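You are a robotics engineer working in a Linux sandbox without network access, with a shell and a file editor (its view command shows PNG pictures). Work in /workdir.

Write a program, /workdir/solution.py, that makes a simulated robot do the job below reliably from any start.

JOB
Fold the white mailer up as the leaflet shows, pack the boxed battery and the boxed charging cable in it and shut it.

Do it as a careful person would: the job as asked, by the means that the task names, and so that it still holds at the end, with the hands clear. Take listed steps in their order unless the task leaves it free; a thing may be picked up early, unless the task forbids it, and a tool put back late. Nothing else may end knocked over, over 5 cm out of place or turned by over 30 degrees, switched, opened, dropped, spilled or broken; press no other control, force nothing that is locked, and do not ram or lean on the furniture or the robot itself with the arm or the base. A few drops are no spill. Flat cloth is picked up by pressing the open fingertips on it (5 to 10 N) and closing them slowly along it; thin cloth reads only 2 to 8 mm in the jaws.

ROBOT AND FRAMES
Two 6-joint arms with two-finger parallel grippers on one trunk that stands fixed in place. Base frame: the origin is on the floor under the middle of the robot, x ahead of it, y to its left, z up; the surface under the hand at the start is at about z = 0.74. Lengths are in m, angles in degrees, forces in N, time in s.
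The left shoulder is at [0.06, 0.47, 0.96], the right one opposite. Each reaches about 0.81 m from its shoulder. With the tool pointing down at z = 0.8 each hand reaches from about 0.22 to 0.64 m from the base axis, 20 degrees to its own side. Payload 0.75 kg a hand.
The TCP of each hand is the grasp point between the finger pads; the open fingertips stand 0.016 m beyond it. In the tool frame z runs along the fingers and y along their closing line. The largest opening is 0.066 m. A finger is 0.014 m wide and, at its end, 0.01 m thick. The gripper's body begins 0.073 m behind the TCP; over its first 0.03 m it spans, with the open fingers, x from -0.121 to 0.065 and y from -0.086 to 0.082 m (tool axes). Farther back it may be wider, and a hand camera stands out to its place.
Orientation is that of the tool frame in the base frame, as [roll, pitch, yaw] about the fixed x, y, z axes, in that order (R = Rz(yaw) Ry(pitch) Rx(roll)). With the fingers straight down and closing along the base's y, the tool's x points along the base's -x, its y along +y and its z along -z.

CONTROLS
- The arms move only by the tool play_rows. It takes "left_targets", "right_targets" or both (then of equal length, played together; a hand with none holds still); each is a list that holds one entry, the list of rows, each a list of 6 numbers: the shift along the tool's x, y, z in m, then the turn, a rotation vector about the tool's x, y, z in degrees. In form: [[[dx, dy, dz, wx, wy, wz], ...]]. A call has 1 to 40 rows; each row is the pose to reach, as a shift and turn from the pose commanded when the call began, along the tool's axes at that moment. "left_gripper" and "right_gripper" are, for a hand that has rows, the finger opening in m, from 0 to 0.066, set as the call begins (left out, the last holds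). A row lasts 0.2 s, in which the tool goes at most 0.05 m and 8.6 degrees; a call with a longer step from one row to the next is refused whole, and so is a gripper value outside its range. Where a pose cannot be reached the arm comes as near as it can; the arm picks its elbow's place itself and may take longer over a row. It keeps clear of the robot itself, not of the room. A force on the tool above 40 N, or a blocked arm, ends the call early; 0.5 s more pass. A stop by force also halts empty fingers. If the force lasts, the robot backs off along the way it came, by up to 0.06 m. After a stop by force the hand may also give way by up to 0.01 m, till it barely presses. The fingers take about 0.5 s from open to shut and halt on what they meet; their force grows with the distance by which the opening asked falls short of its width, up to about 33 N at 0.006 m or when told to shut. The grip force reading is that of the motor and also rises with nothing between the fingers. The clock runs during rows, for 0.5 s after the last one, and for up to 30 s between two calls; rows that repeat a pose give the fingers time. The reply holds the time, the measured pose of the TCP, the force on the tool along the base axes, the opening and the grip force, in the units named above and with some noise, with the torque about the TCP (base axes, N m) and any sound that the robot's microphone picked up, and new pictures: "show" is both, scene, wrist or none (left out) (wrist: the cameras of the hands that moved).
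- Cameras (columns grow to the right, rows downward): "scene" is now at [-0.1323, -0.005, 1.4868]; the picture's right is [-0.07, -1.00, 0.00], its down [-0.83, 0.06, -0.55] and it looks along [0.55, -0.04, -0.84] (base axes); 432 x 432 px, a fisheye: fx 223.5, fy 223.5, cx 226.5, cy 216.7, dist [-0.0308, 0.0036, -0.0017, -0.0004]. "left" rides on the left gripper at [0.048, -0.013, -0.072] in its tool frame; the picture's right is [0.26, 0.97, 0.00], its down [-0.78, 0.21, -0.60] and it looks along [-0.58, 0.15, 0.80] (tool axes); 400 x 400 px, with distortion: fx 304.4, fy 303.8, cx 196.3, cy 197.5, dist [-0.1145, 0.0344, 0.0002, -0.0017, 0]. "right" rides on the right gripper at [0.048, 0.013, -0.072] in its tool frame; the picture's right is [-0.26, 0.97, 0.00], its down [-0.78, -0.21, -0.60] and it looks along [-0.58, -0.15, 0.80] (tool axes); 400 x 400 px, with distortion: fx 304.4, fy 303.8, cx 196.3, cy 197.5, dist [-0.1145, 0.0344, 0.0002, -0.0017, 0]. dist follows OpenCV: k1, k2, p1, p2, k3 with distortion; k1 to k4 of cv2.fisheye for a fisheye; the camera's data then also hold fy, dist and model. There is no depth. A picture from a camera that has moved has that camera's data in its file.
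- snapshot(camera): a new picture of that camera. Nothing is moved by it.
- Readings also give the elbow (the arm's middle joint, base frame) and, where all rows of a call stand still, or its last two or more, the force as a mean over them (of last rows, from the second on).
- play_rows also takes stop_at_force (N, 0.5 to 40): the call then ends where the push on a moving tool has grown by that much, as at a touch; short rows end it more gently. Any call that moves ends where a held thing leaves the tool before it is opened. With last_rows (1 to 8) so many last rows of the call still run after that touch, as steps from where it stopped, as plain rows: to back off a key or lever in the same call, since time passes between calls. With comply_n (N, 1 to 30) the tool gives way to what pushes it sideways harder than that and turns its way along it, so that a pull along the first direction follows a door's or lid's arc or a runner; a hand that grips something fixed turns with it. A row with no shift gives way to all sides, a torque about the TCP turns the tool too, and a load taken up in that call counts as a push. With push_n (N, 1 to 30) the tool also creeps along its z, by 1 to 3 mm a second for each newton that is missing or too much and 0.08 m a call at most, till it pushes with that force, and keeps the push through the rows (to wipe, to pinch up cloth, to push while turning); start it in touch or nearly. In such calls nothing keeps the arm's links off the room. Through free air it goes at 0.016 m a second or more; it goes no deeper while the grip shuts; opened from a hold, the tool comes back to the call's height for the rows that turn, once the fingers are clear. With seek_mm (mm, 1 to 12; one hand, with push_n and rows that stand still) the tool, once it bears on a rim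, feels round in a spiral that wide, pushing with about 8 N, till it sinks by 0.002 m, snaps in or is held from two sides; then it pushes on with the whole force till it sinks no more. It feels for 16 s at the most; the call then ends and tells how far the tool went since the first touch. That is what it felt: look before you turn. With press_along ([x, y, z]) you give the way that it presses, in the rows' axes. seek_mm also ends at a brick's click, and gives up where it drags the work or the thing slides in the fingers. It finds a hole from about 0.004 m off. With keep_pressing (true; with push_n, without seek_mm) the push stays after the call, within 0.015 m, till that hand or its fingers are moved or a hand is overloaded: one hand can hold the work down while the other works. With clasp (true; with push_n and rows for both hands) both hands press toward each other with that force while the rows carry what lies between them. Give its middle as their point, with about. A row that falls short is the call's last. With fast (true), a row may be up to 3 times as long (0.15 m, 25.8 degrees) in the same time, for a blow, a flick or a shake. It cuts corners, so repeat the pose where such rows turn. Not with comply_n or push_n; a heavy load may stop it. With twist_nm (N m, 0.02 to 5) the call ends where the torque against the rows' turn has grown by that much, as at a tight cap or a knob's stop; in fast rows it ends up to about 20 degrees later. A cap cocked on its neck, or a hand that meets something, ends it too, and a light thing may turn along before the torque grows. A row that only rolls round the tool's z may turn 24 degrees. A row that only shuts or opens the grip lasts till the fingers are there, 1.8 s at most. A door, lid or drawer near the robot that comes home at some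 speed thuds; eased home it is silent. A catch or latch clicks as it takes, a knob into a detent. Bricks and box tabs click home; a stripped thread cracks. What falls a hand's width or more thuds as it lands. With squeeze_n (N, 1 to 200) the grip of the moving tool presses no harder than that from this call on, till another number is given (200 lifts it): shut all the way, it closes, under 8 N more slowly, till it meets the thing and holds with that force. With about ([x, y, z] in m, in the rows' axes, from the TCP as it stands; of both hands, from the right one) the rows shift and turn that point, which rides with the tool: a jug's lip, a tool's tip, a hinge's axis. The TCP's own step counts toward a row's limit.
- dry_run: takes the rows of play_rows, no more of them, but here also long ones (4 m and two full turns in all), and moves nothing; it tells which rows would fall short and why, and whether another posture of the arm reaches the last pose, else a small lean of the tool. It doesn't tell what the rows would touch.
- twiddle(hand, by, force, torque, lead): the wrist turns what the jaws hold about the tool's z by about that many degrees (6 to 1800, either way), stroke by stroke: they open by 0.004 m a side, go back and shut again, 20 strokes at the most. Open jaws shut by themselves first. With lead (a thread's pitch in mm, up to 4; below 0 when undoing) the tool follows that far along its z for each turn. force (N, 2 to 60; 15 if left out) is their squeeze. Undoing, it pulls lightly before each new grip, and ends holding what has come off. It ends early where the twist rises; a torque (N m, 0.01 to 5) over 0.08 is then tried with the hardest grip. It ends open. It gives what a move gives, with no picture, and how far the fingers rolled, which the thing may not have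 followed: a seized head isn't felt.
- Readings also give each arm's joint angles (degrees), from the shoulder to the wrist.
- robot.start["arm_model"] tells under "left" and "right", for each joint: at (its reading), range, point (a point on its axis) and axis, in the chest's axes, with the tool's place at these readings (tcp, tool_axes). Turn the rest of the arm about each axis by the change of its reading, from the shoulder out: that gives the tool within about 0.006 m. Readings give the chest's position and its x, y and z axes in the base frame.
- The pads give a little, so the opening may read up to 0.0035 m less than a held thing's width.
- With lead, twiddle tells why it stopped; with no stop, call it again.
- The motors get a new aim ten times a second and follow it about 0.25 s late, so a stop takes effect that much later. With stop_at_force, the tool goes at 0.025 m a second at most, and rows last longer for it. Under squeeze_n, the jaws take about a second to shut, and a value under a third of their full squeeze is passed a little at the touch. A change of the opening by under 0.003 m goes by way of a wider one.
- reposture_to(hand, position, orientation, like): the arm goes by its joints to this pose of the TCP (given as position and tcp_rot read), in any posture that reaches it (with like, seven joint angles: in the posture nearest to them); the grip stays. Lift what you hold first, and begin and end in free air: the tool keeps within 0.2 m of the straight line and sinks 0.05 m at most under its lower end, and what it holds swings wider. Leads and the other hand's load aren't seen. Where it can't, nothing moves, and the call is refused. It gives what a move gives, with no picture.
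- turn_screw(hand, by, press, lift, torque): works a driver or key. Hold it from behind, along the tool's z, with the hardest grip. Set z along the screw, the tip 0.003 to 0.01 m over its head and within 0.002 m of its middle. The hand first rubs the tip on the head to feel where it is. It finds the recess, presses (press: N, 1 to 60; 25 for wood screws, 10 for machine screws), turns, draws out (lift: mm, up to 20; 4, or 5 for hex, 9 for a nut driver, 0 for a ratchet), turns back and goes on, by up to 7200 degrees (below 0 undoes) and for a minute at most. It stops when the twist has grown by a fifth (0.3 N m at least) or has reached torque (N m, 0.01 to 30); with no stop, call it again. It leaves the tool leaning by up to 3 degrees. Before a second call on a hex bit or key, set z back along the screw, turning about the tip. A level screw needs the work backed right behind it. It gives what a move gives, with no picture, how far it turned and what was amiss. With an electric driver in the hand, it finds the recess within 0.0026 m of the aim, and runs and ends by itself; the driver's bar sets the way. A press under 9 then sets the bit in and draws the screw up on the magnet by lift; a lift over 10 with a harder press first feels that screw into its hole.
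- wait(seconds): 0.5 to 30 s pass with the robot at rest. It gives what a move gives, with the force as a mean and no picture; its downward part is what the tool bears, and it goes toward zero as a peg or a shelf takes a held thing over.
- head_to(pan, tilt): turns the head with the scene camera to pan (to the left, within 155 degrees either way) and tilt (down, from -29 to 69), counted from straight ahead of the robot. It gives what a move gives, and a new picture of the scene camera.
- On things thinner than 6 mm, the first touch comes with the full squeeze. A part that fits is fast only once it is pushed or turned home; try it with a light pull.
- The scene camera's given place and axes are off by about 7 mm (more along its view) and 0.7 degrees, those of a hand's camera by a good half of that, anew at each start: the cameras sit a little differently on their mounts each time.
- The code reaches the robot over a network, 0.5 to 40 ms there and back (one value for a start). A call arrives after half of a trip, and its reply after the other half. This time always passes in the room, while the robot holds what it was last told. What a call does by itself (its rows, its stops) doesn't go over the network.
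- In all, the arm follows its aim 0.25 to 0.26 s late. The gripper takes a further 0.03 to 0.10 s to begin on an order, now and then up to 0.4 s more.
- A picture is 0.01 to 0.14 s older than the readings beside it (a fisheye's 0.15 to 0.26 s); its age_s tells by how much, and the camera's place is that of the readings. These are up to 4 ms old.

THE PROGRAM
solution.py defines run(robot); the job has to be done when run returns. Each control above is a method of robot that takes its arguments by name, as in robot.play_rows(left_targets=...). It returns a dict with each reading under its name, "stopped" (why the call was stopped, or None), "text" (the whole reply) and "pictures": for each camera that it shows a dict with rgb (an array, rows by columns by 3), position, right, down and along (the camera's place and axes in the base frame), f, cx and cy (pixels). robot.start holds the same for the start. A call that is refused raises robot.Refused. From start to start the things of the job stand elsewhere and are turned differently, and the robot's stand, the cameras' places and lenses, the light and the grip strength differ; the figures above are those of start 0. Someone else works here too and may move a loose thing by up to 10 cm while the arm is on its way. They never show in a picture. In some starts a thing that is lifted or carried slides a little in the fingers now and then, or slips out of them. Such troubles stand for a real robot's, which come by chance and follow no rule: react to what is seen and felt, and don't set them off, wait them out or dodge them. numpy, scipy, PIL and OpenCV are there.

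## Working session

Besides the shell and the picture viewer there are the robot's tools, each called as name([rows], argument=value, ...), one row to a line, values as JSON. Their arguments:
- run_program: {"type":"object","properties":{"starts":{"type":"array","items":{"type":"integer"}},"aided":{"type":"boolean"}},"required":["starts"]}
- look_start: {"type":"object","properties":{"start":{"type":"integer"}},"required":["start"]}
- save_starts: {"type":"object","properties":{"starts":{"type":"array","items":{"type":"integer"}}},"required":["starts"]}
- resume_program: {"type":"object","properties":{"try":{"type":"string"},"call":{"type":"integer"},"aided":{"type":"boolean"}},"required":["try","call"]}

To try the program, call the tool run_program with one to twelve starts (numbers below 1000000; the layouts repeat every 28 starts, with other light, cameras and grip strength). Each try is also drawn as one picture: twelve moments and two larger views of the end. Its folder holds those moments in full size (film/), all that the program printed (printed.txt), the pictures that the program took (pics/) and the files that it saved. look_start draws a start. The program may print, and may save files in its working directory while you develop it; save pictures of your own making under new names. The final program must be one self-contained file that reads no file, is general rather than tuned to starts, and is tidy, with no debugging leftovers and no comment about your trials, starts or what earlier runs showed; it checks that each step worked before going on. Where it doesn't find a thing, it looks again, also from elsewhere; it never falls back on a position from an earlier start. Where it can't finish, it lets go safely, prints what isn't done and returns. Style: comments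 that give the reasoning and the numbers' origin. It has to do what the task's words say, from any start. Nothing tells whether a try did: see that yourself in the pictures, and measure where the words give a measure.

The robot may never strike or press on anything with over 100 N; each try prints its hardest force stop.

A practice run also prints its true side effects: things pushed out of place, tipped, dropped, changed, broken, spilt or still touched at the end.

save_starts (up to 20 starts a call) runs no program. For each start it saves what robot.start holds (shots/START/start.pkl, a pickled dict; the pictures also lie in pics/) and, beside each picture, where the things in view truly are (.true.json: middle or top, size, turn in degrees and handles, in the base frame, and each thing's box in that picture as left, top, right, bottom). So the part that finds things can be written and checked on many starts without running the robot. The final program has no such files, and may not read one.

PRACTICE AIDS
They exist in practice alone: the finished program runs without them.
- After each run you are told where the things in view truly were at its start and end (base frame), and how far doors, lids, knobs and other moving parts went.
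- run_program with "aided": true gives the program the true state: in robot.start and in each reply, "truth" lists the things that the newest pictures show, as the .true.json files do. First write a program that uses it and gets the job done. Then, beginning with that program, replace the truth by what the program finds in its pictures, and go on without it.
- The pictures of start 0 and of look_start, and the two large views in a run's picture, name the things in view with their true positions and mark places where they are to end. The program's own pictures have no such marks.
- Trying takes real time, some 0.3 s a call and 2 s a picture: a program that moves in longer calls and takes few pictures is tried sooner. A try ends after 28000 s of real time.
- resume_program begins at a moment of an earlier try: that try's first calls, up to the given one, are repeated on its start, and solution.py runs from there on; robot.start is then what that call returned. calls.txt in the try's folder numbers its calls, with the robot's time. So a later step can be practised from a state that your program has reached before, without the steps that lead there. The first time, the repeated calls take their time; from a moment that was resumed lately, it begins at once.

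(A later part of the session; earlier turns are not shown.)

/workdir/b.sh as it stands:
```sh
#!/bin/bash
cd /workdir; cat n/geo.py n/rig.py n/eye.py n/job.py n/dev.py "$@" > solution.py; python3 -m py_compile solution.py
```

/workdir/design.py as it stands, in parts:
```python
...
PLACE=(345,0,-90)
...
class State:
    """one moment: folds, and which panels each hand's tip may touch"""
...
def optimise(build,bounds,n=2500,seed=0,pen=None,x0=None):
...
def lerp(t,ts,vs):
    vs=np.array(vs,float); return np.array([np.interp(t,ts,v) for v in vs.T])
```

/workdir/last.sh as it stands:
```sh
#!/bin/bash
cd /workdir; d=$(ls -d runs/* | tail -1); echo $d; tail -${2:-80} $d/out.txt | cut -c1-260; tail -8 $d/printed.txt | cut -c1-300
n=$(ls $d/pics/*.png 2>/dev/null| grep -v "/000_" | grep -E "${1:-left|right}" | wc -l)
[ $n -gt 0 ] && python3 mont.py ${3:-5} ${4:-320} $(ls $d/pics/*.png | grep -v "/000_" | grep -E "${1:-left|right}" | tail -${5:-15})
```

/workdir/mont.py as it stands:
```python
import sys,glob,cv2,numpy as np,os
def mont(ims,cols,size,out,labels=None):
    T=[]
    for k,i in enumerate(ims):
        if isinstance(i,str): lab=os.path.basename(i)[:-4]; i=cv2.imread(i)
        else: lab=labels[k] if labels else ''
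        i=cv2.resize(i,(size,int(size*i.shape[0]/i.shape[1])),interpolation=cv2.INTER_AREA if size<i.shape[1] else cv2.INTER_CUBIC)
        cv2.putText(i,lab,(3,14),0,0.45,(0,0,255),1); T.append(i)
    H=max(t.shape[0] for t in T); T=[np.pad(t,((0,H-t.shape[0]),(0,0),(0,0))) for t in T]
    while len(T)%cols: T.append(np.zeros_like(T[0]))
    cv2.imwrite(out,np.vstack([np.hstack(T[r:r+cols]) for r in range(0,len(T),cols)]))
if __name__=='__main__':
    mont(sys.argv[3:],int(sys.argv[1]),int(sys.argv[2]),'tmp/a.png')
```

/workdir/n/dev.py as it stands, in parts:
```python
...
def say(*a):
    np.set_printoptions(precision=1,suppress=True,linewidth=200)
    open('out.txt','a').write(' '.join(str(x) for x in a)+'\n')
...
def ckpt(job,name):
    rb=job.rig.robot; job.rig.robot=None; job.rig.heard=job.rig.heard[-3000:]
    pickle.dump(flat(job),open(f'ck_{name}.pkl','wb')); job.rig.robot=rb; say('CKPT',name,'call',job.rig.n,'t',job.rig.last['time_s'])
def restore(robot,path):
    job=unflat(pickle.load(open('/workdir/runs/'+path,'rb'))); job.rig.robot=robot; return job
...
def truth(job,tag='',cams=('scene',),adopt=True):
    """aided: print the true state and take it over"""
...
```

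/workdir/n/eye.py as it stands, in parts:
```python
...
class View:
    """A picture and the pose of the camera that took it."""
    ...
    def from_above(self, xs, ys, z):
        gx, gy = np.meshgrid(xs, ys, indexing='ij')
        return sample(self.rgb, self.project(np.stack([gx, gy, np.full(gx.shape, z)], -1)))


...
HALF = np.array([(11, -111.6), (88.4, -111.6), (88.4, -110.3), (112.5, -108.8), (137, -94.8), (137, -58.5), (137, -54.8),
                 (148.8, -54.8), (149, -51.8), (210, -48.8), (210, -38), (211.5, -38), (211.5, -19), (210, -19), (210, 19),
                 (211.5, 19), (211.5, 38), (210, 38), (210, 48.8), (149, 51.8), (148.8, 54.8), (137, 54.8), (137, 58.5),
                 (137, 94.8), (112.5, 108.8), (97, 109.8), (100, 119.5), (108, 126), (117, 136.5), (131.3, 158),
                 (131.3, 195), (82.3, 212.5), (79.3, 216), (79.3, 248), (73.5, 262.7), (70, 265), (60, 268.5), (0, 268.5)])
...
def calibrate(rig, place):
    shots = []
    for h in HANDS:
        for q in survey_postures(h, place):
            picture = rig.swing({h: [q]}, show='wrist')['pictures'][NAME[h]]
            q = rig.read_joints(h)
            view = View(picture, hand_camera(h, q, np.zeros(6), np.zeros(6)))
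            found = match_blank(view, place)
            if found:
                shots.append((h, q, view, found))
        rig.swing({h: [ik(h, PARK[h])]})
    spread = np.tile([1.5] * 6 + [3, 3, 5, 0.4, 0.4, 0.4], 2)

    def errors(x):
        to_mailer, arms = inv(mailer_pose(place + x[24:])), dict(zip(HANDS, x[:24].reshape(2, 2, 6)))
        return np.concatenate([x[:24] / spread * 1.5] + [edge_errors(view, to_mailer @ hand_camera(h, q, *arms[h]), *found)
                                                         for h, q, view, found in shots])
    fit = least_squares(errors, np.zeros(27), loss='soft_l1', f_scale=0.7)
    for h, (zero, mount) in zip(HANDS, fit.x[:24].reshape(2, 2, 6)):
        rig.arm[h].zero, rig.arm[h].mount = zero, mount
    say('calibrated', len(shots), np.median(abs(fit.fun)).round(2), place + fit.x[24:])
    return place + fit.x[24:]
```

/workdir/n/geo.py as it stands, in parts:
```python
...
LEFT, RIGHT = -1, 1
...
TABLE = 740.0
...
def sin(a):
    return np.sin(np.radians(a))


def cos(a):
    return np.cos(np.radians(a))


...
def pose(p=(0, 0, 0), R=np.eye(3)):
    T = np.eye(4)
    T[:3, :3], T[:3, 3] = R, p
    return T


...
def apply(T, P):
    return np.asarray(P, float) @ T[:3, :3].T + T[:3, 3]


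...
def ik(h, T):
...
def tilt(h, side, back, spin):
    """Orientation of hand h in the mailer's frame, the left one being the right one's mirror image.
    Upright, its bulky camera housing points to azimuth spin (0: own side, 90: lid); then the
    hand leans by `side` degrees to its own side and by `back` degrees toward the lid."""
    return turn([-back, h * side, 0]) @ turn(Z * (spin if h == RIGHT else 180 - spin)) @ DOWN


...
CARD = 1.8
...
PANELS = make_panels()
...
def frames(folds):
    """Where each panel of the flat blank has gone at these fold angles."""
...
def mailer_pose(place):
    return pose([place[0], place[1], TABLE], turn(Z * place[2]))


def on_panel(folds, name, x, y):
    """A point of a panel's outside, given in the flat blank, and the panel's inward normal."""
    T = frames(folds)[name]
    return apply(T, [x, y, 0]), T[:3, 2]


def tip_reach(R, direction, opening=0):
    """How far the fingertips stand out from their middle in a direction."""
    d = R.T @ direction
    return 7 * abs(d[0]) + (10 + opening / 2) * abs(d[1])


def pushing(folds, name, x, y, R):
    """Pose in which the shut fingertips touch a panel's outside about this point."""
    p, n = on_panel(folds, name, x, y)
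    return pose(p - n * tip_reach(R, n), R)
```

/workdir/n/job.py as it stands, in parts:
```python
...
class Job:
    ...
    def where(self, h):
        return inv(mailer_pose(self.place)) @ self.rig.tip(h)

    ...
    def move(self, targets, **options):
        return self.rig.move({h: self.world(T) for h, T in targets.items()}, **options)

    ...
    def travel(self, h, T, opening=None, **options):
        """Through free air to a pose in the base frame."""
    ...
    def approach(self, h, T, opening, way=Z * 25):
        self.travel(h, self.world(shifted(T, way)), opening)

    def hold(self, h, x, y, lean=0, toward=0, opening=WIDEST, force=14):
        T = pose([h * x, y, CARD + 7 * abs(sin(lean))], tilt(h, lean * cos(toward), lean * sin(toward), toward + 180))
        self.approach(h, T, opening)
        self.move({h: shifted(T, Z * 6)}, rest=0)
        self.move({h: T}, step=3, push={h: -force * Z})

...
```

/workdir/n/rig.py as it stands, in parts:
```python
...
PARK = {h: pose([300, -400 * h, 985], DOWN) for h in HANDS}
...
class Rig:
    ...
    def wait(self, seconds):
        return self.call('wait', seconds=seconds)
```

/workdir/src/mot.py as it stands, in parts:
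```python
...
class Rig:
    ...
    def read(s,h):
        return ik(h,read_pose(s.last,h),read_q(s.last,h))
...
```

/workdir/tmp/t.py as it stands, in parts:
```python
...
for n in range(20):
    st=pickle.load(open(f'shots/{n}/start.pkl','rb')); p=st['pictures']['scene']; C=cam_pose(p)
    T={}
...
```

```bash
cd /workdir; cat design.py; cat n/e1.py; cat tmp/d3.py; cat tmp/d4.py; ls start0 start0/pics; ls runs/019_start2 runs/019_start2/pics | head -40
```

```text
exec(open('/workdir/n/geo.py').read())
np.set_printoptions(precision=1,suppress=True,linewidth=200)
from scipy.optimize import differential_evolution
PLACE=(345,0,-90)
def cloud(folds):
    F=frames(folds); return {n:apply(F[n],P) for n,P in PANEL_POINTS.items()}
class State:
    """one moment: folds, and which panels each hand's tip may touch"""
    def __init__(s,folds,touch={},near={}):
        s.folds=folds; c=cloud(folds); s.P=np.concatenate(list(c.values()))
        s.names=[n for n in c for _ in c[n]]
        s.touch={h:np.array([n in touch.get(h,()) for n in s.names]) for h in HANDS}
        s.near={h:np.array([n in near.get(h,()) for n in s.names]) for h in HANDS}
        s.up=s.P[:,2]>4
def margins(st,hands,place=PLACE):
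    """hands: {h:(T,opening)} in box frame -> dict of margins, 1 = just enough"""
    B=mailer_pose(place); m={}; pts={}
    for h,(T,w) in hands.items():
        n=NAME[h][0]; q=ik(h,B@T); m[n+'q']=joint_room(q)/10
        t,f,b=hand_distance(T,w,st.P); tc=st.touch[h]; nr=st.near[h]; o=st.up&~tc&~nr
        if o.any():
            for k,d,need in (('tip',t,6),('fing',f,7),('body',b,12)):
                i=np.argmin(np.where(o,d,999)); m[f'{n}{k}:{st.names[i]}']=d[i]/need
        if (tc&st.up).any(): m[n+'fing*']=(f[tc&st.up].min()+3)/5; m[n+'body*']=b[tc&st.up].min()/10
        if (nr&st.up).any(): m[n+'body+']=b[nr&st.up].min()/10
        F,Bd=hand_points(T,w); pts[h]=np.r_[F,Bd]
        m[n+'table']=Bd[:,2].min()/28; m[n+'ftable']=(F[np.r_[0:len(F)]%len(FINGER_POINTS)>=8,2].min()+2)/6
        W=apply(B,pts[h]); m[n+'plat']=np.maximum(W[:,0]-172,W[:,2]-826).min()/8
        m[n+'leaf']=(635+np.clip(W[:,2]-740,0,300)*0.3-W[:,0]).min()/20
    if len(hands)==2:
        m['hands']=min(min(d.min() for d in hand_distance(hands[h][0],hands[h][1],pts[-h])) for h in HANDS)/20
    return m
def score(seq,places=(PLACE,),show=False):
    allm=[]
    for i,(st,hands) in enumerate(seq):
        for pl in places: allm+=[(v,k,i) for k,v in margins(st,hands,pl).items()]
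    v=np.array([a[0] for a in allm])
    if show:
        seen=set(); out=[]
        for a in sorted(allm,key=lambda a:a[0]):
            if a[1] not in seen and a[0]<2.2: seen.add(a[1]); out.append(f'{a[1]}@{a[2]}={a[0]:.1f}')
        print('  ',' '.join(out[:9]))
    return -np.log(np.exp(-3*np.clip(v,-20,9)).sum())/3
def optimise(build,bounds,n=2500,seed=0,pen=None,x0=None):
    lo,hi=np.array(bounds,float).T; rng=np.random.default_rng(seed)
    f=lambda x:score(build(x))-(pen(x) if pen else 0)
    k=30; pop=lo+(hi-lo)*rng.random((k*3,len(lo)))
    if x0 is not None: pop[0]=x0
    val=np.array([f(x) for x in pop]); i=np.argsort(-val)[:k]; pop,val=pop[i],val[i]
    for it in range(n):
        j=it%k; a,b=rng.choice(k,2,replace=False); best=pop[np.argsort(-val)[rng.integers(6)]]
        x=pop[j]+rng.uniform(.4,.9)*(best-pop[j]+pop[a]-pop[b]); x=np.clip(np.where(rng.random(len(x))<.85,x,pop[j]),lo,hi)
        v=f(x)
        if v>val[j]: pop[j],val[j]=x,v
    x=pop[val.argmax()].round(); print('best',round(val.max(),2),[int(v) for v in x]); score(build(x),show=True); return x
def draw(seq,path='/workdir/tmp/a.png',views=((-60,30),(0,0),(90,0)),size=260):
    rows=[]
    for az,el in views:
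        V=turn(X*(-90+el))@turn(Z*az); row=[]
        for st,hands in seq:
            im=np.full((size,size,3),255,np.uint8); polys=[]; F=frames(st.folds)
            for n,p in PANELS.items(): polys.append((apply(F[n],p[3]),(200,225,235)))
            for h,(T,w) in hands.items():
                cs=[b.corners for b in BODY]+[(s.corners+Y*w/2)*[1,k,1] for s in (FINGERTIP,FINGER) for k in (1,-1)]
                for c in cs:
                    c=apply(T,c); hull=cv2.convexHull((c@V.T)[:,:2].astype(np.float32),returnPoints=False)[:,0]
                    polys.append((c[hull],(120,120,220) if h==RIGHT else (220,150,120)))
            for P,col in sorted(polys,key=lambda p:(p[0]@V.T)[:,2].mean()-(500 if p[0][:,2].max()<4 else 0)):
                uv=(((P-[0,20,80])@V.T)[:,:2]*[1,-1]*size/460+size/2).round().astype(np.int32)
                cv2.fillPoly(im,[uv],col); cv2.polylines(im,[uv],True,(0,0,0))
            row.append(im)
        rows.append(np.hstack(row))
    cv2.imwrite(path,np.vstack(rows))
def hold(h,x,y,lean,az,w=66):
    return pose([h*x,y,CARD+7*abs(sin(lean))],tilt(h,lean*cos(az),lean*sin(az),az+180)),w
def lerp(t,ts,vs):
    vs=np.array(vs,float); return np.array([np.interp(t,ts,v) for v in vs.T])
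def main(robot):
    J=restore(robot,'018_start2/ck_cal.pkl'); g=J.rig; del J.bias; truth(J)
    for k in range(2):
        for h in HANDS: J.hold(h,120,0,15,-30,opening=0,force=4)
        say([J.where(h)[:3,3] for h in HANDS])
        G={h:J.aim(h) for h in HANDS}; goal=np.array([345,0,-90.])
        g.move({h:[mailer_pose(p)@G[h] for p in np.linspace(J.place,goal,6)[1:]] for h in HANDS},step=5)
        J.place=goal; say([J.where(h)[:3,3] for h in HANDS])
        for h in HANDS: J.let_go(h)
        truth(J)
    ckpt(J,'canon')
exec(open('design.py').read())
ang=(46,60,80,100,125,146)
S=[State({'back':a,'lid':-3,'front':86},{LEFT:['back']},{LEFT:['lid',('back ear',LEFT)]}) for a in ang]
def build(x):
    seq=[]
    for a,st in zip(ang,S):
        p=lerp(a,(46,90,146),x[:9].reshape(3,3)); R=tilt(LEFT,*p)
        seq.append((st,{LEFT:(pushing(st.folds,'back',-x[9],53.6+x[10],R),0)}))
    return seq
x=optimise(build,[(20,85),(20,70),(90,270),(0,80),(0,60),(90,270),(0,60),(-20,40),(90,270),(60,78),(42,52)],n=1500,pen=lambda x:0.002*(abs(x[2]-x[5])+abs(x[5]-x[8])))
for st,h in build(x): print(ik(LEFT,mailer_pose(PLACE)@h[LEFT][0]),h[LEFT][0][:3,3])
draw(build(x))
exec(open('design.py').read())
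def pinch(folds,s,u,r,pitch,flip):
    T=frames(folds)[('back ear',s)]
    z=-np.array([s*cos(pitch),sin(pitch),0]); y=Z*flip
    return T@pose([s*(88.4+u),53.6+r,CARD/2],np.c_[np.cross(y,z),y,z])
ang=(0,25,50,75,100)
def build(x):
    seq=[]
    for a in ang:
        e=np.interp(a,(0,50,100),x[2:5]); f={'back':a,('back ear',LEFT):e,'front':86}
        seq.append((State(f,{LEFT:[('back ear',LEFT)]}),{LEFT:(pinch(f,LEFT,x[5],x[0],x[1],-1),2)}))
    return seq
x=optimise(build,[(20,42),(0,55),(35,60),(0,50),(-10,0),(15,25)],n=400)
for st,h in build(x): print(ik(LEFT,mailer_pose(PLACE)@h[LEFT][0]))
start0:
pics

start0/pics:
000_left.json
000_left.png
000_right.json
000_right.png
000_scene.json
000_scene.png
runs/019_start2:
calls.txt
ck_canon.pkl
film
film.png
log.pkl
out.txt
pics
printed.txt
solution.py

runs/019_start2/pics:
027_scene.json
027_scene.png
028_scene.json
028_scene.png
043_scene.json
043_scene.png
057_scene.json
057_scene.png
```

View /workdir/start0/pics/000_scene.png

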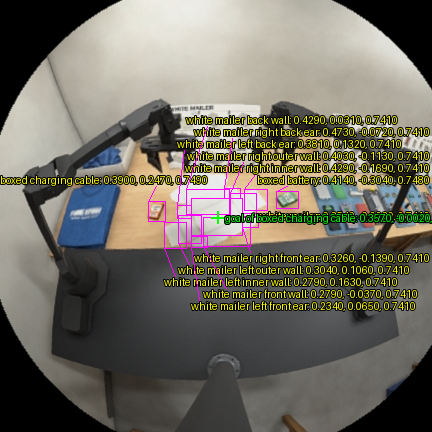

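```bash
cd /workdir; python3 - <<'E'
import json,glob
f=sorted(glob.glob('shots/2/**/*scene*.true.json',recursive=True)); print(f)
t=json.load(open(f[0]))
if isinstance(t,dict): print(t.keys()); t=t.get('things',t)
for x in t[:30]: print(json.dumps(x)[:420])
E
ls pics tmp; ls runs/002_start1/pics runs/003_start0/pics | head -60
```

```text
['shots/2/pics/000_scene.true.json']
dict_keys(['time_s', 'things'])
{"name": "white mailer", "centre": [0.365, 0.01, 0.741], "size": [0.181, 0.107, 0.002], "yaw": -100.0, "tilt": 0, "foot_top_z": [0.74, 0.742], "box": [172, 189, 219, 213]}
{"name": "boxed battery", "centre": [0.45, -0.31, 0.748], "size": [0.052, 0.084, 0.016], "yaw": -30.0, "tilt": 0, "foot_top_z": [0.74, 0.756], "box": [256, 164, 278, 179]}
{"name": "white mailer inside", "top": [0.369, 0.009, 0.742], "size": [0.142, 0.081], "yaw": -100.0}
{"name": "boxed charging cable", "centre": [0.344, 0.289, 0.749], "size": [0.046, 0.08, 0.018], "yaw": 66.0, "tilt": 0, "foot_top_z": [0.74, 0.758], "box": [118, 207, 136, 228]}
{"name": "white mailer left front ear", "centre": [0.304, 0.134, 0.741], "handles": [[0.311, 0.151, 0.741]], "moves": "turns", "axis": [0.99, -0.17, 0.0], "pivot": [0.298, 0.111, 0.741], "now": -0.0, "shut_open": [90.0, 0.0], "box": [158, 214, 172, 227]}
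{"name": "white mailer left outer wall", "centre": [0.385, 0.128, 0.741], "moves": "turns", "axis": [0.99, -0.17, 0.0], "pivot": [0.381, 0.099, 0.741], "now": -0.0, "shut_open": [90.0, 0.0], "box": [157, 191, 175, 214]}
{"name": "white mailer left wall top", "centre": [0.391, 0.159, 0.741], "moves": "turns", "axis": [0.99, -0.17, 0.0], "pivot": [0.39, 0.157, 0.741], "now": 0.0, "shut_open": [90.0, 0.0]}
{"name": "white mailer left inner wall", "centre": [0.396, 0.189, 0.741], "handles": [[0.399, 0.21, 0.741]], "moves": "turns", "axis": [0.99, -0.17, 0.0], "pivot": [0.391, 0.161, 0.741], "now": 0.0, "shut_open": [90.0, 0.0], "box": [143, 191, 160, 213]}
{"name": "white mailer front wall", "centre": [0.284, 0.024, 0.741], "moves": "turns", "axis": [0.17, 0.99, 0.0], "pivot": [0.313, 0.019, 0.741], "now": 0.0, "shut_open": [90.0, 0.0], "box": [171, 211, 219, 227]}
{"name": "white mailer left back ear", "centre": [0.464, 0.107, 0.741], "handles": [[0.463, 0.125, 0.741]], "moves": "turns", "axis": [0.99, -0.17, 0.0], "pivot": [0.462, 0.083, 0.741], "now": 0.0, "shut_open": [90.0, 0.0], "box": [163, 179, 176, 191]}
{"name": "white mailer back wall", "centre": [0.447, -0.004, 0.741], "moves": "turns", "axis": [-0.17, -0.99, 0.0], "pivot": [0.418, 0.001, 0.741], "now": -0.0, "shut_open": [90.0, 0.0], "box": [175, 177, 219, 191]}
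{"name": "white mailer left lid wing", "centre": [0.546, 0.085, 0.741], "handles": [[0.56, 0.103, 0.741]], "moves": "turns", "axis": [0.99, -0.17, 0.0], "pivot": [0.54, 0.064, 0.741], "now": 0.0, "shut_open": [90.0, 0.0], "box": [167, 163, 179, 179]}
{"name": "white mailer right front ear", "centre": [0.267, -0.087, 0.741], "handles": [[0.268, -0.105, 0.741]], "moves": "turns", "axis": [-0.99, 0.17, 0.0], "pivot": [0.269, -0.063, 0.741], "now": -0.0, "shut_open": [90.0, 0.0], "box": [219, 211, 232, 225]}
{"name": "white mailer right outer wall", "centre": [0.345, -0.108, 0.741], "moves": "turns", "axis": [-0.99, 0.17, 0.0], "pivot": [0.35, -0.08, 0.741], "now": -0.0, "shut_open": [90.0, 0.0], "box": [219, 188, 234, 211]}
{"name": "white mailer right inner wall", "centre": [0.335, -0.17, 0.741], "handles": [[0.332, -0.19, 0.741]], "moves": "turns", "axis": [-0.99, 0.17, 0.0], "pivot": [0.34, -0.142, 0.741], "now": 0.0, "shut_open": [90.0, 0.0], "box": [234, 189, 250, 210]}
{"name": "white mailer right wall top", "centre": [0.34, -0.139, 0.741], "moves": "turns", "axis": [-0.99, 0.17, 0.0], "pivot": [0.341, -0.137, 0.741], "now": 0.0, "shut_open": [90.0, 0.0]}
pics:

tmp:
D.pkl
a.png
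an2.py
an3.py
an4.py
an5.py
an6.py
an7.py
an8.py
b-1.png
b1.png
d1.py
d2.py
d3.py
d4.py
m0.png
m1.png
m2.png
m3.png
mean.pkl
t.py
runs/002_start1/pics:
000_left.json
000_left.png
000_right.json
000_right.png
000_scene.json
000_scene.png

runs/003_start0/pics:
000_left.json
000_left.png
000_right.json
000_right.png
000_scene.json
000_scene.png
003_left.json
003_left.png
004_left.json
004_left.png
006_left.json
006_left.png
007_left.json
007_left.png
008_left.json
008_left.png
009_left.json
009_left.png
012_scene.json
012_scene.png
014_scene.json
014_scene.png
```

View /workdir/runs/019_start2/film.png

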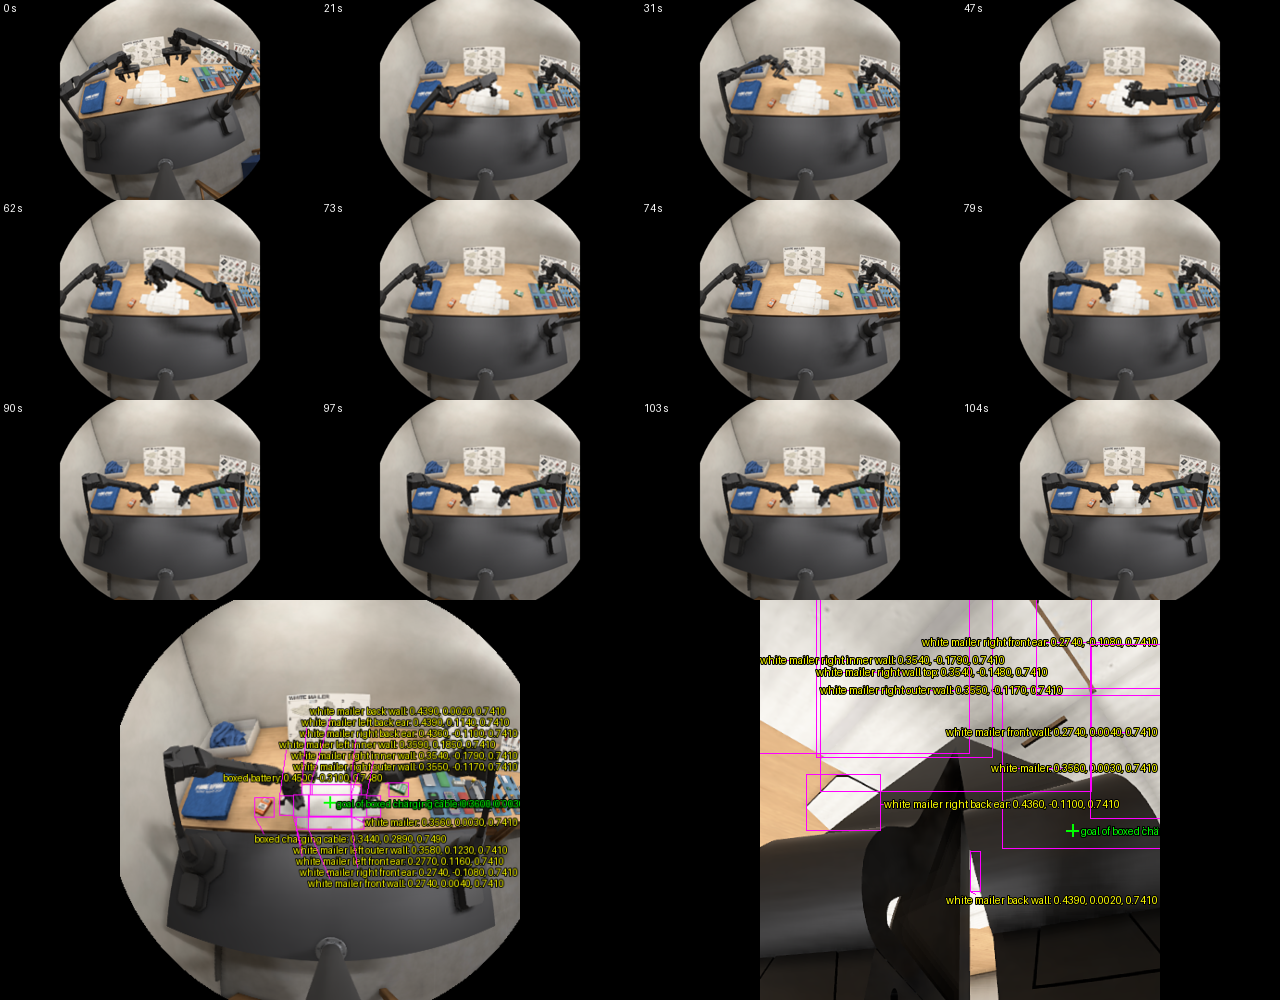

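```bash
cd /workdir; ls runs/019_start2/film; cat runs/019_start2/out.txt | cut -c1-250; cat runs/019_start2/printed.txt | head; for r in 012 013 014 015 016 017; do echo == $r; tail -12 runs/${r}_start2/out.txt | cut -c1-200; done
```

```text
00_0s.png
01_21s.png
02_31s.png
03_47s.png
04_62s.png
05_73s.png
06_74s.png
07_79s.png
08_90s.png
09_97s.png
10_103s.png
11_104s.png
  T 19  ? 
[array([-121.4,   -3.5,    0.5]), array([122.1,  -2.4,   2.5])]
[array([-122.3,   -0.3,    1. ]), array([120.7,  -1.1,   2.7])]
  T 31  place [345.    0.  -93.7] err [0.  0.  3.7] tilt 0 
[array([-122.4,   -1.5,    0.9]), array([121.5,  -3.1,   2.2])]
[array([-122.8,   -1.5,    1.2]), array([119.3,  -3.7,   2.5])]
  T 43  place [348.6   2.6 -90.8] err [-3.6 -2.6  0.8] tilt 0 
CKPT canon call 43 t 104.0
== 012
[-100   15] [-53.9 -99.1  16.9]
  T 119 [0.397, 0.002, 0.741] -116.0 0 fw=34
[-21.4  27. ] [-52.7 -22.4  30. ]
  T 124 [0.397, 0.002, 0.741] -116.0 0 fw=80
[-100   15] [-54.2 -99.7  16.2]
  T 127 [0.397, 0.002, 0.741] -116.0 0 fw=38
[-14.1  14.4] [-49.2 -11.1  28.7]
  T 132 [0.397, 0.002, 0.741] -116.0 0 fw=92
[-100   15] [-53.8 -98.9  17.4]
  T 135 [0.397, 0.002, 0.741] -116.0 0 fw=45
  T 137 [0.397, 0.002, 0.741] -116.0 0 fw=45
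CKPT lift call 137
== 013
  T 26 [0.366, 0.01, 0.741] -99.0 0 
[-99.5  24.4] [ -44.3 -105.1   23.2]
  T 30 [0.366, 0.01, 0.742] -100.0 1 bw=1 fw=20
[-122    1] [ -45.4 -123.6    1.6]
  T 33 [0.366, 0.011, 0.741] -100.0 0 fw=3
[-108    1] [ -44.5 -109.     2.2]
  T 35 [0.366, 0.011, 0.741] -100.0 0 fw=3
[-89.   37.1] [-44.3 -94.1  36.9]
  T 39 [0.367, 0.011, 0.741] -100.0 0 fw=41
[-122    8] [ -45.8 -124.     7.5]
  T 42 [0.367, 0.011, 0.741] -100.0 0 fw=16
CKPT lift call 42
== 014
  T 49 [0.367, 0.011, 0.741] -100.0 0 fw=88
30 52 [-47.3 -97.1  26.4]
  T 51 [0.367, 0.011, 0.741] -100.0 0 fw=43
90 47 [-47.8 -54.   44.6]
  T 53 [0.367, 0.011, 0.741] -100.0 0 fw=88
30 52 [-46.7 -97.8  27.2]
  T 56 [0.368, 0.012, 0.741] -100.0 0 fw=52
120 45 [-45.8 -34.4  39.2]
  T 58 [0.369, 0.011, 0.741] -99.0 0 fw=113
35 47 [-46.9 -91.4  27.5]
  T 60 [0.369, 0.011, 0.741] -100.0 0 
call 61 stopped in row 14 (left hand): the force on the tool passed its limit at 40 N (the readings are from after the stop) (hand on the other arm); the commanded pose is now the measured one ['stopp
== 015
restored /workdir/runs/013_start2/ck_lift.pkl t 101.7 101.7
call 43 None ["left hand out of reach, approached as far as the arm can: row 4 (row 4: the arm would meet the robot's body; short by 0.002 m and 6.0 degrees)"]
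120 46 [-43.7 -34.8  41. ]
  T 48 [0.367, 0.011, 0.741] -99.0 0 fw=113
== 016
t 205.3
  T 81 [0.371, 0.01, 0.741] -100.0 0 fw=66
  T 84 [0.371, 0.011, 0.741] -100.0 0 fw=66
  T 87 [0.371, 0.011, 0.741] -100.0 0 fw=109
t 282.8
  T 92 [0.372, 0.01, 0.741] -100.0 0 fw=66
  T 95 [0.372, 0.01, 0.741] -100.0 0 fw=66
  T 98 [0.372, 0.01, 0.741] -100.0 0 fw=108
t 421.2
  T 105 [0.374, 0.009, 0.741] -100.0 0 fw=66
  T 108 [0.374, 0.009, 0.741] -100.0 0 fw=66
  T 111 [0.374, 0.009, 0.741] -100.0 0 fw=106
== 017
45 45 [-44.6 -85.   32.7]
  T 59 [0.368, 0.011, 0.741] -100.0 0 fw=44
85 45 [-46.  -57.5  45.7]
  T 63 [0.368, 0.012, 0.741] -100.0 0 fw=54
25 45 [-44.2 -93.1  21. ]
  T 66 [0.368, 0.012, 0.741] -100.0 0 fw=25
85 45 [-46.5 -56.6  45.6]
  T 70 [0.368, 0.012, 0.741] -100.0 0 fw=40
8 45 [-43.9 -96.8   8.7]
  T 73 [0.368, 0.012, 0.741] -100.0 0 fw=9
88 45 [-45.1 -54.1  46.2]
  T 77 [0.368, 0.012, 0.741] -100.0 0 fw=24
```

```bash
cd /workdir; export OMP_NUM_THREADS=1 OPENBLAS_NUM_THREADS=1
cat > tmp/d5.py <<'E'
exec(open('design.py').read())
import sys
def pinch(folds,s,u,r,pitch,flip):
    T=frames(folds)[('back ear',s)]
    z=-np.array([s*cos(pitch),sin(pitch),0]); y=Z*flip
    return T@pose([s*(88.4+u),53.6+r,CARD/2],np.c_[np.cross(y,z),y,z])
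ang=(0,35,70,105,125,145)
def build(x):
    seq=[]
    for a in ang:
        e=np.interp(a,(0,70,105,145),x[2:6]); f={'back':a,('back ear',LEFT):e}
        p=np.interp(a,(0,70,145),x[6:9])
        seq.append((State(f,{LEFT:[('back ear',LEFT)]}),{LEFT:(pinch(f,LEFT,x[1],x[0],p,int(sys.argv[1])),2)}))
    return seq
x=optimise(build,[(25,45),(15,28),(35,88),(0,70),(-30,3),(-60,0),(-30,70),(-30,70),(-30,70)],n=900)
for st,h in build(x): print(ik(LEFT,mailer_pose(PLACE)@h[LEFT][0]))
E
cat > tmp/d6.py <<'E'
exec(open('design.py').read())
import sys
a0=int(sys.argv[1])
ang=(a0-4,(a0+90)/2,90,110,128,146)
S=[State({'back':a,'lid':-2},{LEFT:['back']},{}) for a in ang]
def build(x):
    seq=[]
    for a,st in zip(ang,S):
        p=lerp(a,(a0-4,100,146),x[:9].reshape(3,3)); R=tilt(LEFT,*p)
        seq.append((st,{LEFT:(pushing(st.folds,'back',-x[9],53.6+x[10],R),0)}))
    return seq
x=optimise(build,[(0,85),(20,75),(90,270),(0,80),(0,60),(90,270),(0,60),(-20,40),(90,270),(30,76),(42,52)],n=1200,pen=lambda x:0.002*(abs(x[2]-x[5])+abs(x[5]-x[8])))
for st,h in build(x): print(ik(LEFT,mailer_pose(PLACE)@h[LEFT][0]),h[LEFT][0][:3,3])
E
(python3 tmp/d5.py -1; python3 tmp/d5.py 1) > tmp/o1 & (python3 tmp/d6.py 58; python3 tmp/d6.py 70) > tmp/o2; wait; cat tmp/o1 tmp/o2
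```

```text
best 0.71 [45, 28, 64, 24, -29, -59, 23, 41, 35]
   lfing*@0=1.1 lq@0=1.3 ltable@3=1.8 lbody:tuck@2=1.9 lfing:('wing', -1)@2=2.1
[31.1 55.  62.4 34.6 74.4 12.6]
[ 30.8  37.9  95.8  54.5  44.8 -35.2]
[ 32.2  31.9 111.3  80.2  33.9 -94.7]
[  28.5   38.4   98.6   62.4   52.6 -141.2]
[  33.8   33.4  102.1   53.3   42.7 -151.9]
[  42.5   28.7  106.4   33.5   28.7 -146.8]
best 0.35 [45, 28, 88, 70, -30, -56, 5, 47, 27]
   lfing*@0=0.8 lbody:('wing', -1)@3=0.9 ltable@3=1.0 lq@2=1.1
[  42.8   51.5   61.3    5.2   69.7 -139.2]
[  46.    35.7   88.5    1.1   42.7 -140.4]
[  51.8   28.   106.1  -19.6   23.3 -129.2]
[28.3 39.  97.6 61.6 53.8 38.9]
[ 32.   35.1 101.   57.   46.8  24.3]
[ 38.4  30.9 104.5  45.5  36.4  20.8]
best -0.64 [63, 38, 212, 33, 47, 212, 51, 22, 213, 76, 47]
   ltable@0=-0.3 lfing:('wing', -1)@0=0.0 lq@0=0.1 lbody:('wing', -1)@0=0.4 ltip:lid@3=0.5 ltip:('back ear', -1)@0=0.6 lfing:lid@2=1.4 lfing:('back ear', -1)@5=1.5 lfing*@0=2.0
[  24.1   66.5   63.2   73.    84.8 -130.9] [-76.   91.4  31.5]
[  26.5   63.8   59.5   62.1   86.9 -117.6] [-76.   77.8  42.9]
[  29.    63.5   55.1   54.5   90.9 -107.6] [-76.   63.1  47.9]
[  30.8   57.6   64.8   52.1   84.8 -109.9] [-76.   44.7  47.7]
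[  31.    49.2   82.8   59.3   70.1 -124.8] [-76.   31.8  43.5]
[  31.5   44.5   96.7   72.2   59.  -143.4] [-76.   20.3  35.6]
best -0.36 [55, 39, 255, 35, 37, 255, 28, 18, 254, 73, 49]
   ltable@0=0.2 ltip:lid@5=0.4 lfing:('back ear', -1)@0=0.4 lq@0=0.5 lbody:('wing', -1)@0=0.5 ltip:('back ear', -1)@0=0.7 lfing:('wing', -1)@1=0.8 lfing*@0=1.9 lbody:tuck@3=2.1
[  25.9   63.1   63.3   66.3   84.  -166.6] [-73.   82.1  41.8]
[  27.9   59.4   64.3   59.3   82.4 -160.5] [-73.   72.1  47.4]
[  29.5   57.4   64.7   54.2   81.8 -155.9] [-73.   63.7  49.9]
[  32.8   51.6   71.1   47.5   75.9 -152.1] [-73.   45.5  50.1]
[  35.7   45.3   81.1   44.9   65.1 -152.5] [-73.   30.   44.6]
[  39.1   40.9   89.1   42.2   54.3 -151.6] [-73.   16.8  34. ]
```

```bash
cd /workdir
python3 - <<'E'
import json,glob
for n in range(20):
    t={}
    for f in glob.glob(f'shots/{n}/pics/*.true.json'):
        for x in json.load(open(f))['things']: t[x['name']]=x
    s=f'{n:2d} '
    for k,x in t.items():
        if k=='white mailer' or not k.startswith('white'):
            c=x.get('centre') or x.get('top'); s+=f"{k[-7:]}({c[0]*1000:.0f},{c[1]*1000:.0f},{x.get('yaw',0):.0f}) "
    print(s[:200])
E
```

```text
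 0  mailer(354,-3,-66) battery(414,-304,-157) g cable(390,247,-104) 
 1  mailer(297,-115,-110) battery(449,-424,-97) g cable(310,158,93) 
 2  mailer(365,10,-100) battery(450,-310,-30) g cable(344,289,66) 
 3  mailer(351,-7,-56) battery(363,-340,131) g cable(379,253,56) 
 4  mailer(288,27,-111) battery(321,-375,-117) g cable(510,336,-18) 
 5  mailer(304,-8,-81) battery(323,-343,127) g cable(296,302,161) 
 6  mailer(333,-18,-74) battery(557,-361,66) g cable(316,289,64) 
 7  mailer(349,-92,-108) battery(298,-350,45) g cable(504,246,80) 
 8  mailer(337,-63,-89) battery(456,-395,-55) g cable(355,252,-154) e plate(465,-533,-90)  screen(305,-533,-90) 
 9  mailer(350,7,-124) battery(399,-312,23) g cable(253,338,-25) 
10  mailer(405,-83,-123) battery(500,-357,164) g cable(536,292,81) 
11  mailer(356,86,-102) battery(336,-231,-92) g cable(383,418,-177) 
12  mailer(297,68,-91) battery(538,-212,123) g cable(521,329,27) nd stop(498,-619,-90) bed pad(305,-617,-90) 
13  mailer(335,20,-86) battery(378,-295,-40) g cable(254,341,105) 
14  mailer(330,-20,-94) battery(405,-374,-169) g cable(379,264,-90) 
15  mailer(346,-71,-78) battery(334,-367,120) g cable(355,241,125) 
16  mailer(311,-53,-81) battery(417,-309,-11) g cable(273,239,72) 
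17  mailer(358,-87,-90) battery(325,-464,175) g cable(469,268,-71) 
18  mailer(340,-35,-99) battery(527,-253,-64) g cable(428,258,62) e plate(465,-483,-90) 
19  mailer(347,-59,-66) battery(391,-461,129) g cable(289,207,-110) e plate(465,-583,-90) 
```

```bash
cd /workdir; export OMP_NUM_THREADS=1; cat > tmp/top.py <<'E'
import pickle
exec(open('n/geo.py').read()); exec(open('n/eye.py').read())
ims=[]
for n in range(20):
    s=pickle.load(open(f'shots/{n}/start.pkl','rb')); v=View(s['pictures']['scene'])
    im=v.from_above(np.arange(760,160,-4),np.arange(640,-640,-4),TABLE).astype(np.uint8).copy()
    o=np.r_[HALF,HALF[::-1]*[-1,1]]; P=apply(mailer_pose((345,0,-90)),np.c_[o,o[:,0]*0])
    cv2.polylines(im,[np.c_[(640-P[:,1])/4,(760-P[:,0])/4].astype(np.int32)],True,(255,0,0))
    cv2.putText(im,str(n),(2,12),0,.5,(255,0,255)); ims.append(im[...,::-1])
cv2.imwrite('tmp/a.png',np.vstack([np.hstack(ims[i:i+4]) for i in range(0,20,4)]))
E
python3 tmp/top.py
```

```text
(no output)
```

View /workdir/tmp/a.png

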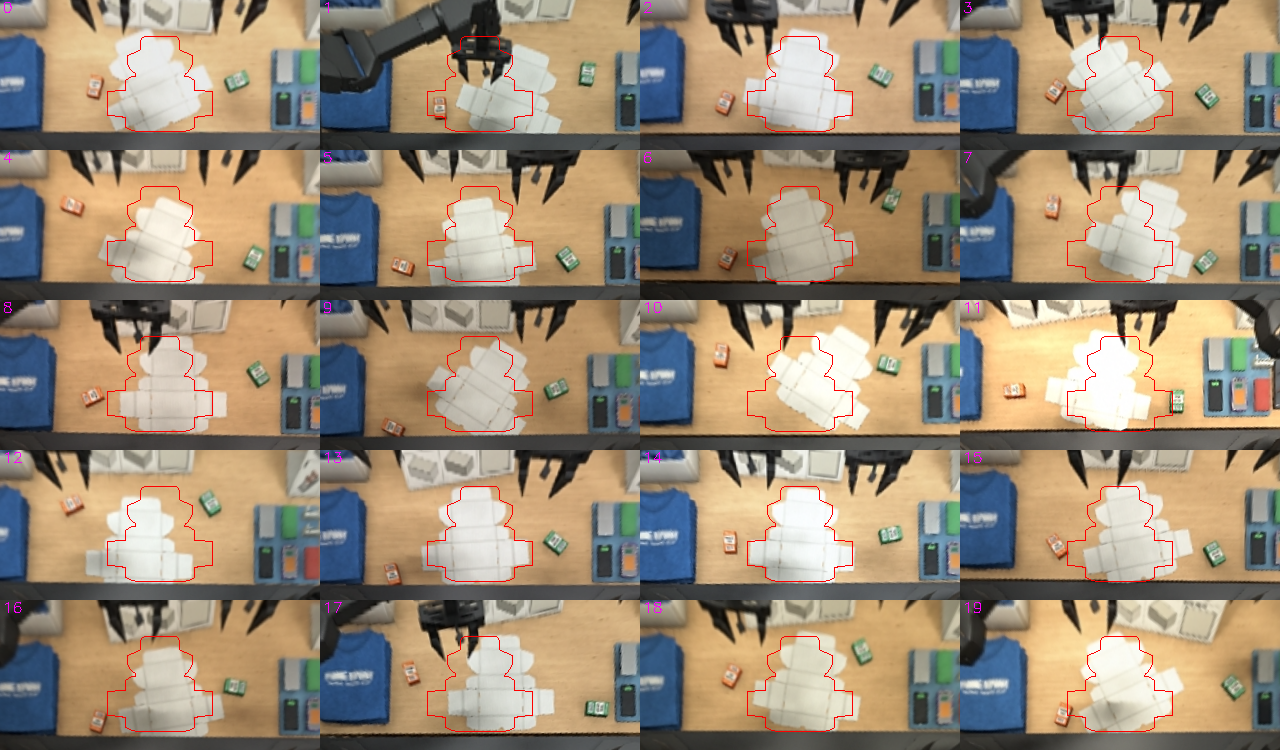

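```bash
cd /workdir; cat > n/fold.py <<'E'


def bearing(folds, name, x, y, R):
    """Pose in which the shut fingertips' leading corner lies on this point of a panel's outside."""
    p, n = on_panel(folds, name, x, y)
    d = R.T @ n
    return pose(p - R @ [7 * np.clip(4 * d[0], -1, 1), 10 * np.clip(4 * d[1], -1, 1), 0], R)


def arc(job, name, across, R, points):
    """Poses of the fingertips that turn a panel through these (angle, distance from the hinge)."""
    _, hinge, away, _ = PANELS[name]
    parent = frames(job.folds)[PANELS[name][0]]
    poses = []
    for angle, radius, *sink in points:
        p = apply(parent, hinge + across * abs(np.cross(away, Z)) + radius * (away * cos(angle) + Z * sin(angle))
                  + CARD / 2 * (away * sin(angle) - Z * cos(angle)))
        inward = -parent[:3, :3] @ away
        lead = tip_reach(R, inward) * np.clip((150 - angle) / 60, 0, 1) ** 0
        poses.append(pose(p - inward * lead - Z * sum(sink), R))
    return poses


def spiral(knots, step=8):
    """(angle, radius, sink) at even steps between the knots."""
    out = []
    for a, b in zip(knots, knots[1:]):
        out += list(np.linspace(a, b, int(abs(b[0] - a[0]) / step) + 2)[1:])
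    return out
E
sed -i 's#n/job.py n/dev.py#n/job.py n/fold.py n/dev.py#' b.sh
cat > n/e2.py <<'E'
def main(robot):
    J=restore(robot,'019_start2/ck_canon.pkl'); g=J.rig; J.bias=np.array([2.9,.6,0]); J.folds={}
    J.travel(LEFT,PARK[LEFT]); truth(J)
    J.hold(RIGHT,55,25,34,57)
    R=tilt(LEFT,0,4,0); h=LEFT
    A=lambda *k: arc(J,'front',-32,R,k)
    J.approach(h,A((0,68,0))[0],0,Z*15)
    J.move({h:A((0,68,2))},step=5); say(J.where(h)[:3,3])
    J.move({h:A((0,52,2))},step=4); say(J.where(h)[:3,3])
    J.move({h:A(*spiral([(0,52,2),(32,52,0)]))},step=6); say(J.where(h)[:3,3]); truth(J,'p1',('left',))
    J.move({h:A((30,70,0),(0,68,0))},step=8); truth(J,'rest',('left',))
    J.move({h:A((0,52,0),*spiral([(0,52,0),(45,52,0)]))},step=5); say(J.where(h)[:3,3]); truth(J,'p2',('left',))
    J.move({h:A(*spiral([(45,52,0),(80,44,0)]))},step=5); say(J.where(h)[:3,3]); truth(J,'p2b',('left',))
    J.move({h:A(*spiral([(80,44,0),(120,46,0),(148,46,0)]))},step=6); say(J.where(h)[:3,3]); truth(J,'p2c',('left','scene'))
    g.wait(6)
    J.move({h:A(*spiral([(148,46,0),(70,48,0)]))},step=8); truth(J,'rest',('left','scene'))
    ckpt(J,'front')
E
./b.sh n/e2.py
```

```text
(no output)
```

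resume_program(try="runs/019_start2", call=43, aided=true)

```text
start 2: the program ran to its end; ended at 147 s after 23 calls; force stops 0; side effects: spares box is still touched; spares box back is still touched; spares box right side is still touched; picture: runs/020_start2/film.png
truly, at the start (base frame, m): white mailer middle [0.365, 0.01, 0.741], turned -100.0 degrees; boxed battery middle [0.45, -0.31, 0.748], turned -30.0 degrees; white mailer inside top [0.369, 0.009, 0.742], turned -100.0 degrees; boxed charging cable middle [0.344, 0.289, 0.749], turned 66.0 degrees; white mailer left front ear middle [0.304, 0.134, 0.741], turned to -0.0 degrees (shut 90.0, open 0.0); white mailer left outer wall middle [0.385, 0.128, 0.741], turned to -0.0 degrees (shut 90.0, open 0.0); white mailer left wall top middle [0.391, 0.159, 0.741], turned to 0.0 degrees (shut 90.0, open 0.0); white mailer left inner wall middle [0.396, 0.189, 0.741], turned to 0.0 degrees (shut 90.0, open 0.0); white mailer front wall middle [0.284, 0.024, 0.741], turned to 0.0 degrees (shut 90.0, open 0.0); white mailer left back ear middle [0.464, 0.107, 0.741], turned to 0.0 degrees (shut 90.0, open 0.0); white mailer back wall middle [0.447, -0.004, 0.741], turned to -0.0 degrees (shut 90.0, open 0.0); white mailer left lid wing middle [0.546, 0.085, 0.741], turned to 0.0 degrees (shut 90.0, open 0.0); white mailer right front ear middle [0.267, -0.087, 0.741], turned to -0.0 degrees (shut 90.0, open 0.0); white mailer right outer wall middle [0.345, -0.108, 0.741], turned to -0.0 degrees (shut 90.0, open 0.0); white mailer right inner wall middle [0.335, -0.17, 0.741], turned to 0.0 degrees (shut 90.0, open 0.0); white mailer right wall top middle [0.34, -0.139, 0.741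], turned to 0.0 degrees (shut 90.0, open 0.0)
truly, at the end (base frame, m): white mailer middle [0.357, 0.003, 0.741], turned -90.0 degrees; boxed battery middle [0.45, -0.31, 0.748], turned -30.0 degrees; white mailer inside top [0.361, 0.003, 0.742], turned -90.0 degrees; boxed charging cable middle [0.344, 0.289, 0.749], turned 66.0 degrees; white mailer right outer wall middle [0.356, -0.117, 0.741], turned to 0.0 degrees (shut 90.0, open 0.0); white mailer right back ear middle [0.436, -0.109, 0.741], turned to 0.1 degrees (shut 90.0, open 0.0); white mailer front wall middle [0.274, 0.004, 0.741], turned to 0.0 degrees (shut 90.0, open 0.0); white mailer back wall middle [0.439, 0.003, 0.741], turned to 0.1 degrees (shut 90.0, open 0.0); white mailer left front ear middle [0.277, 0.116, 0.741], turned to 0.0 degrees (shut 90.0, open 0.0); white mailer right inner wall middle [0.355, -0.179, 0.741], turned to 0.0 degrees (shut 90.0, open 0.0); white mailer right front ear middle [0.275, -0.108, 0.741], turned to 0.0 degrees (shut 90.0, open 0.0); white mailer left outer wall middle [0.357, 0.123, 0.741], turned to 0.3 degrees (shut 90.0, open 0.0); white mailer lid middle [0.52, 0.002, 0.741], turned to -0.1 degrees (shut 90.0, open 0.0); white mailer left wall top middle [0.358, 0.155, 0.741], turned to 0.4 degrees (shut 90.0, open 0.0); white mailer left inner wall middle [0.358, 0.185, 0.742], turned to -0.0 degrees (shut 90.0, open 0.0); white mailer tuck flap middle [0.599, 0.001, 0.741], turned to 0.0 degrees (shut 90.0, open 0.0)
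truly, parts that move: white mailer left front ear turns from 90 (shut) to 0 (open) degrees: -0 at the start, -0 to -0 on the way, 0 at the end; white mailer left outer wall turns from 90 (shut) to 0 (open) degrees: -0 at the start, -0 to 0.4 on the way, 0.3 at the end; white mailer left wall top turns from 90 (shut) to 0 (open) degrees: 0 at the start, 0 to 0.4 on the way, 0.4 at the end; white mailer left inner wall turns from 90 (shut) to 0 (open) degrees: 0 at the start, 0 to 0 on the way, -0 at the end; white mailer front wall turns from 90 (shut) to 0 (open) degrees: 0 at the start, 0 to 0 on the way, 0 at the end; white mailer left back ear turns from 90 (shut) to 0 (open) degrees: 0 at the start, 0 to 0 on the way, 0 at the end; white mailer back wall turns from 90 (shut) to 0 (open) degrees: -0 at the start, -0 to 0.1 on the way, 0.1 at the end; white mailer left lid wing turns from 90 (shut) to 0 (open) degrees: 0 at the start, 0 to 0 on the way, 0 at the end
```

```bash
cd /workdir; ./last.sh
```

```text
runs/020_start2
  T 45  place [359.2   3.7 -90.8] err [-10.6  -1.1   0. ] tilt 0 
[ -28.  -131.8    5.8]
[ -31.3 -114.6    1.9]
[ -32.  -106.9   32.5]
  T 53 p1 place [359.1   3.8 -90.7] err [ 0.  -0.2 -0.1] tilt 0 
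  T 55 rest place [359.1   3.8 -90.7] err [-0.  0.  0.] tilt 0 
[-32.5 -99.2  42.5]
  T 57 p2 place [359.3   3.8 -90.6] err [-0.2  0.  -0.1] tilt 0 
[-31.8 -70.5  49.3]
  T 59 p2b place [359.3   3.8 -90.6] err [-0.  0. -0.] tilt 0 
[-32.2 -22.7  31.1]
  T 62 p2c place [359.5   3.8 -90.5] err [-0.2 -0.  -0.1] tilt 0 
  T 66 rest place [359.6   3.9 -90.3] err [-0.1 -0.  -0.1] tilt 0 
CKPT front call 66 t 146.5
```

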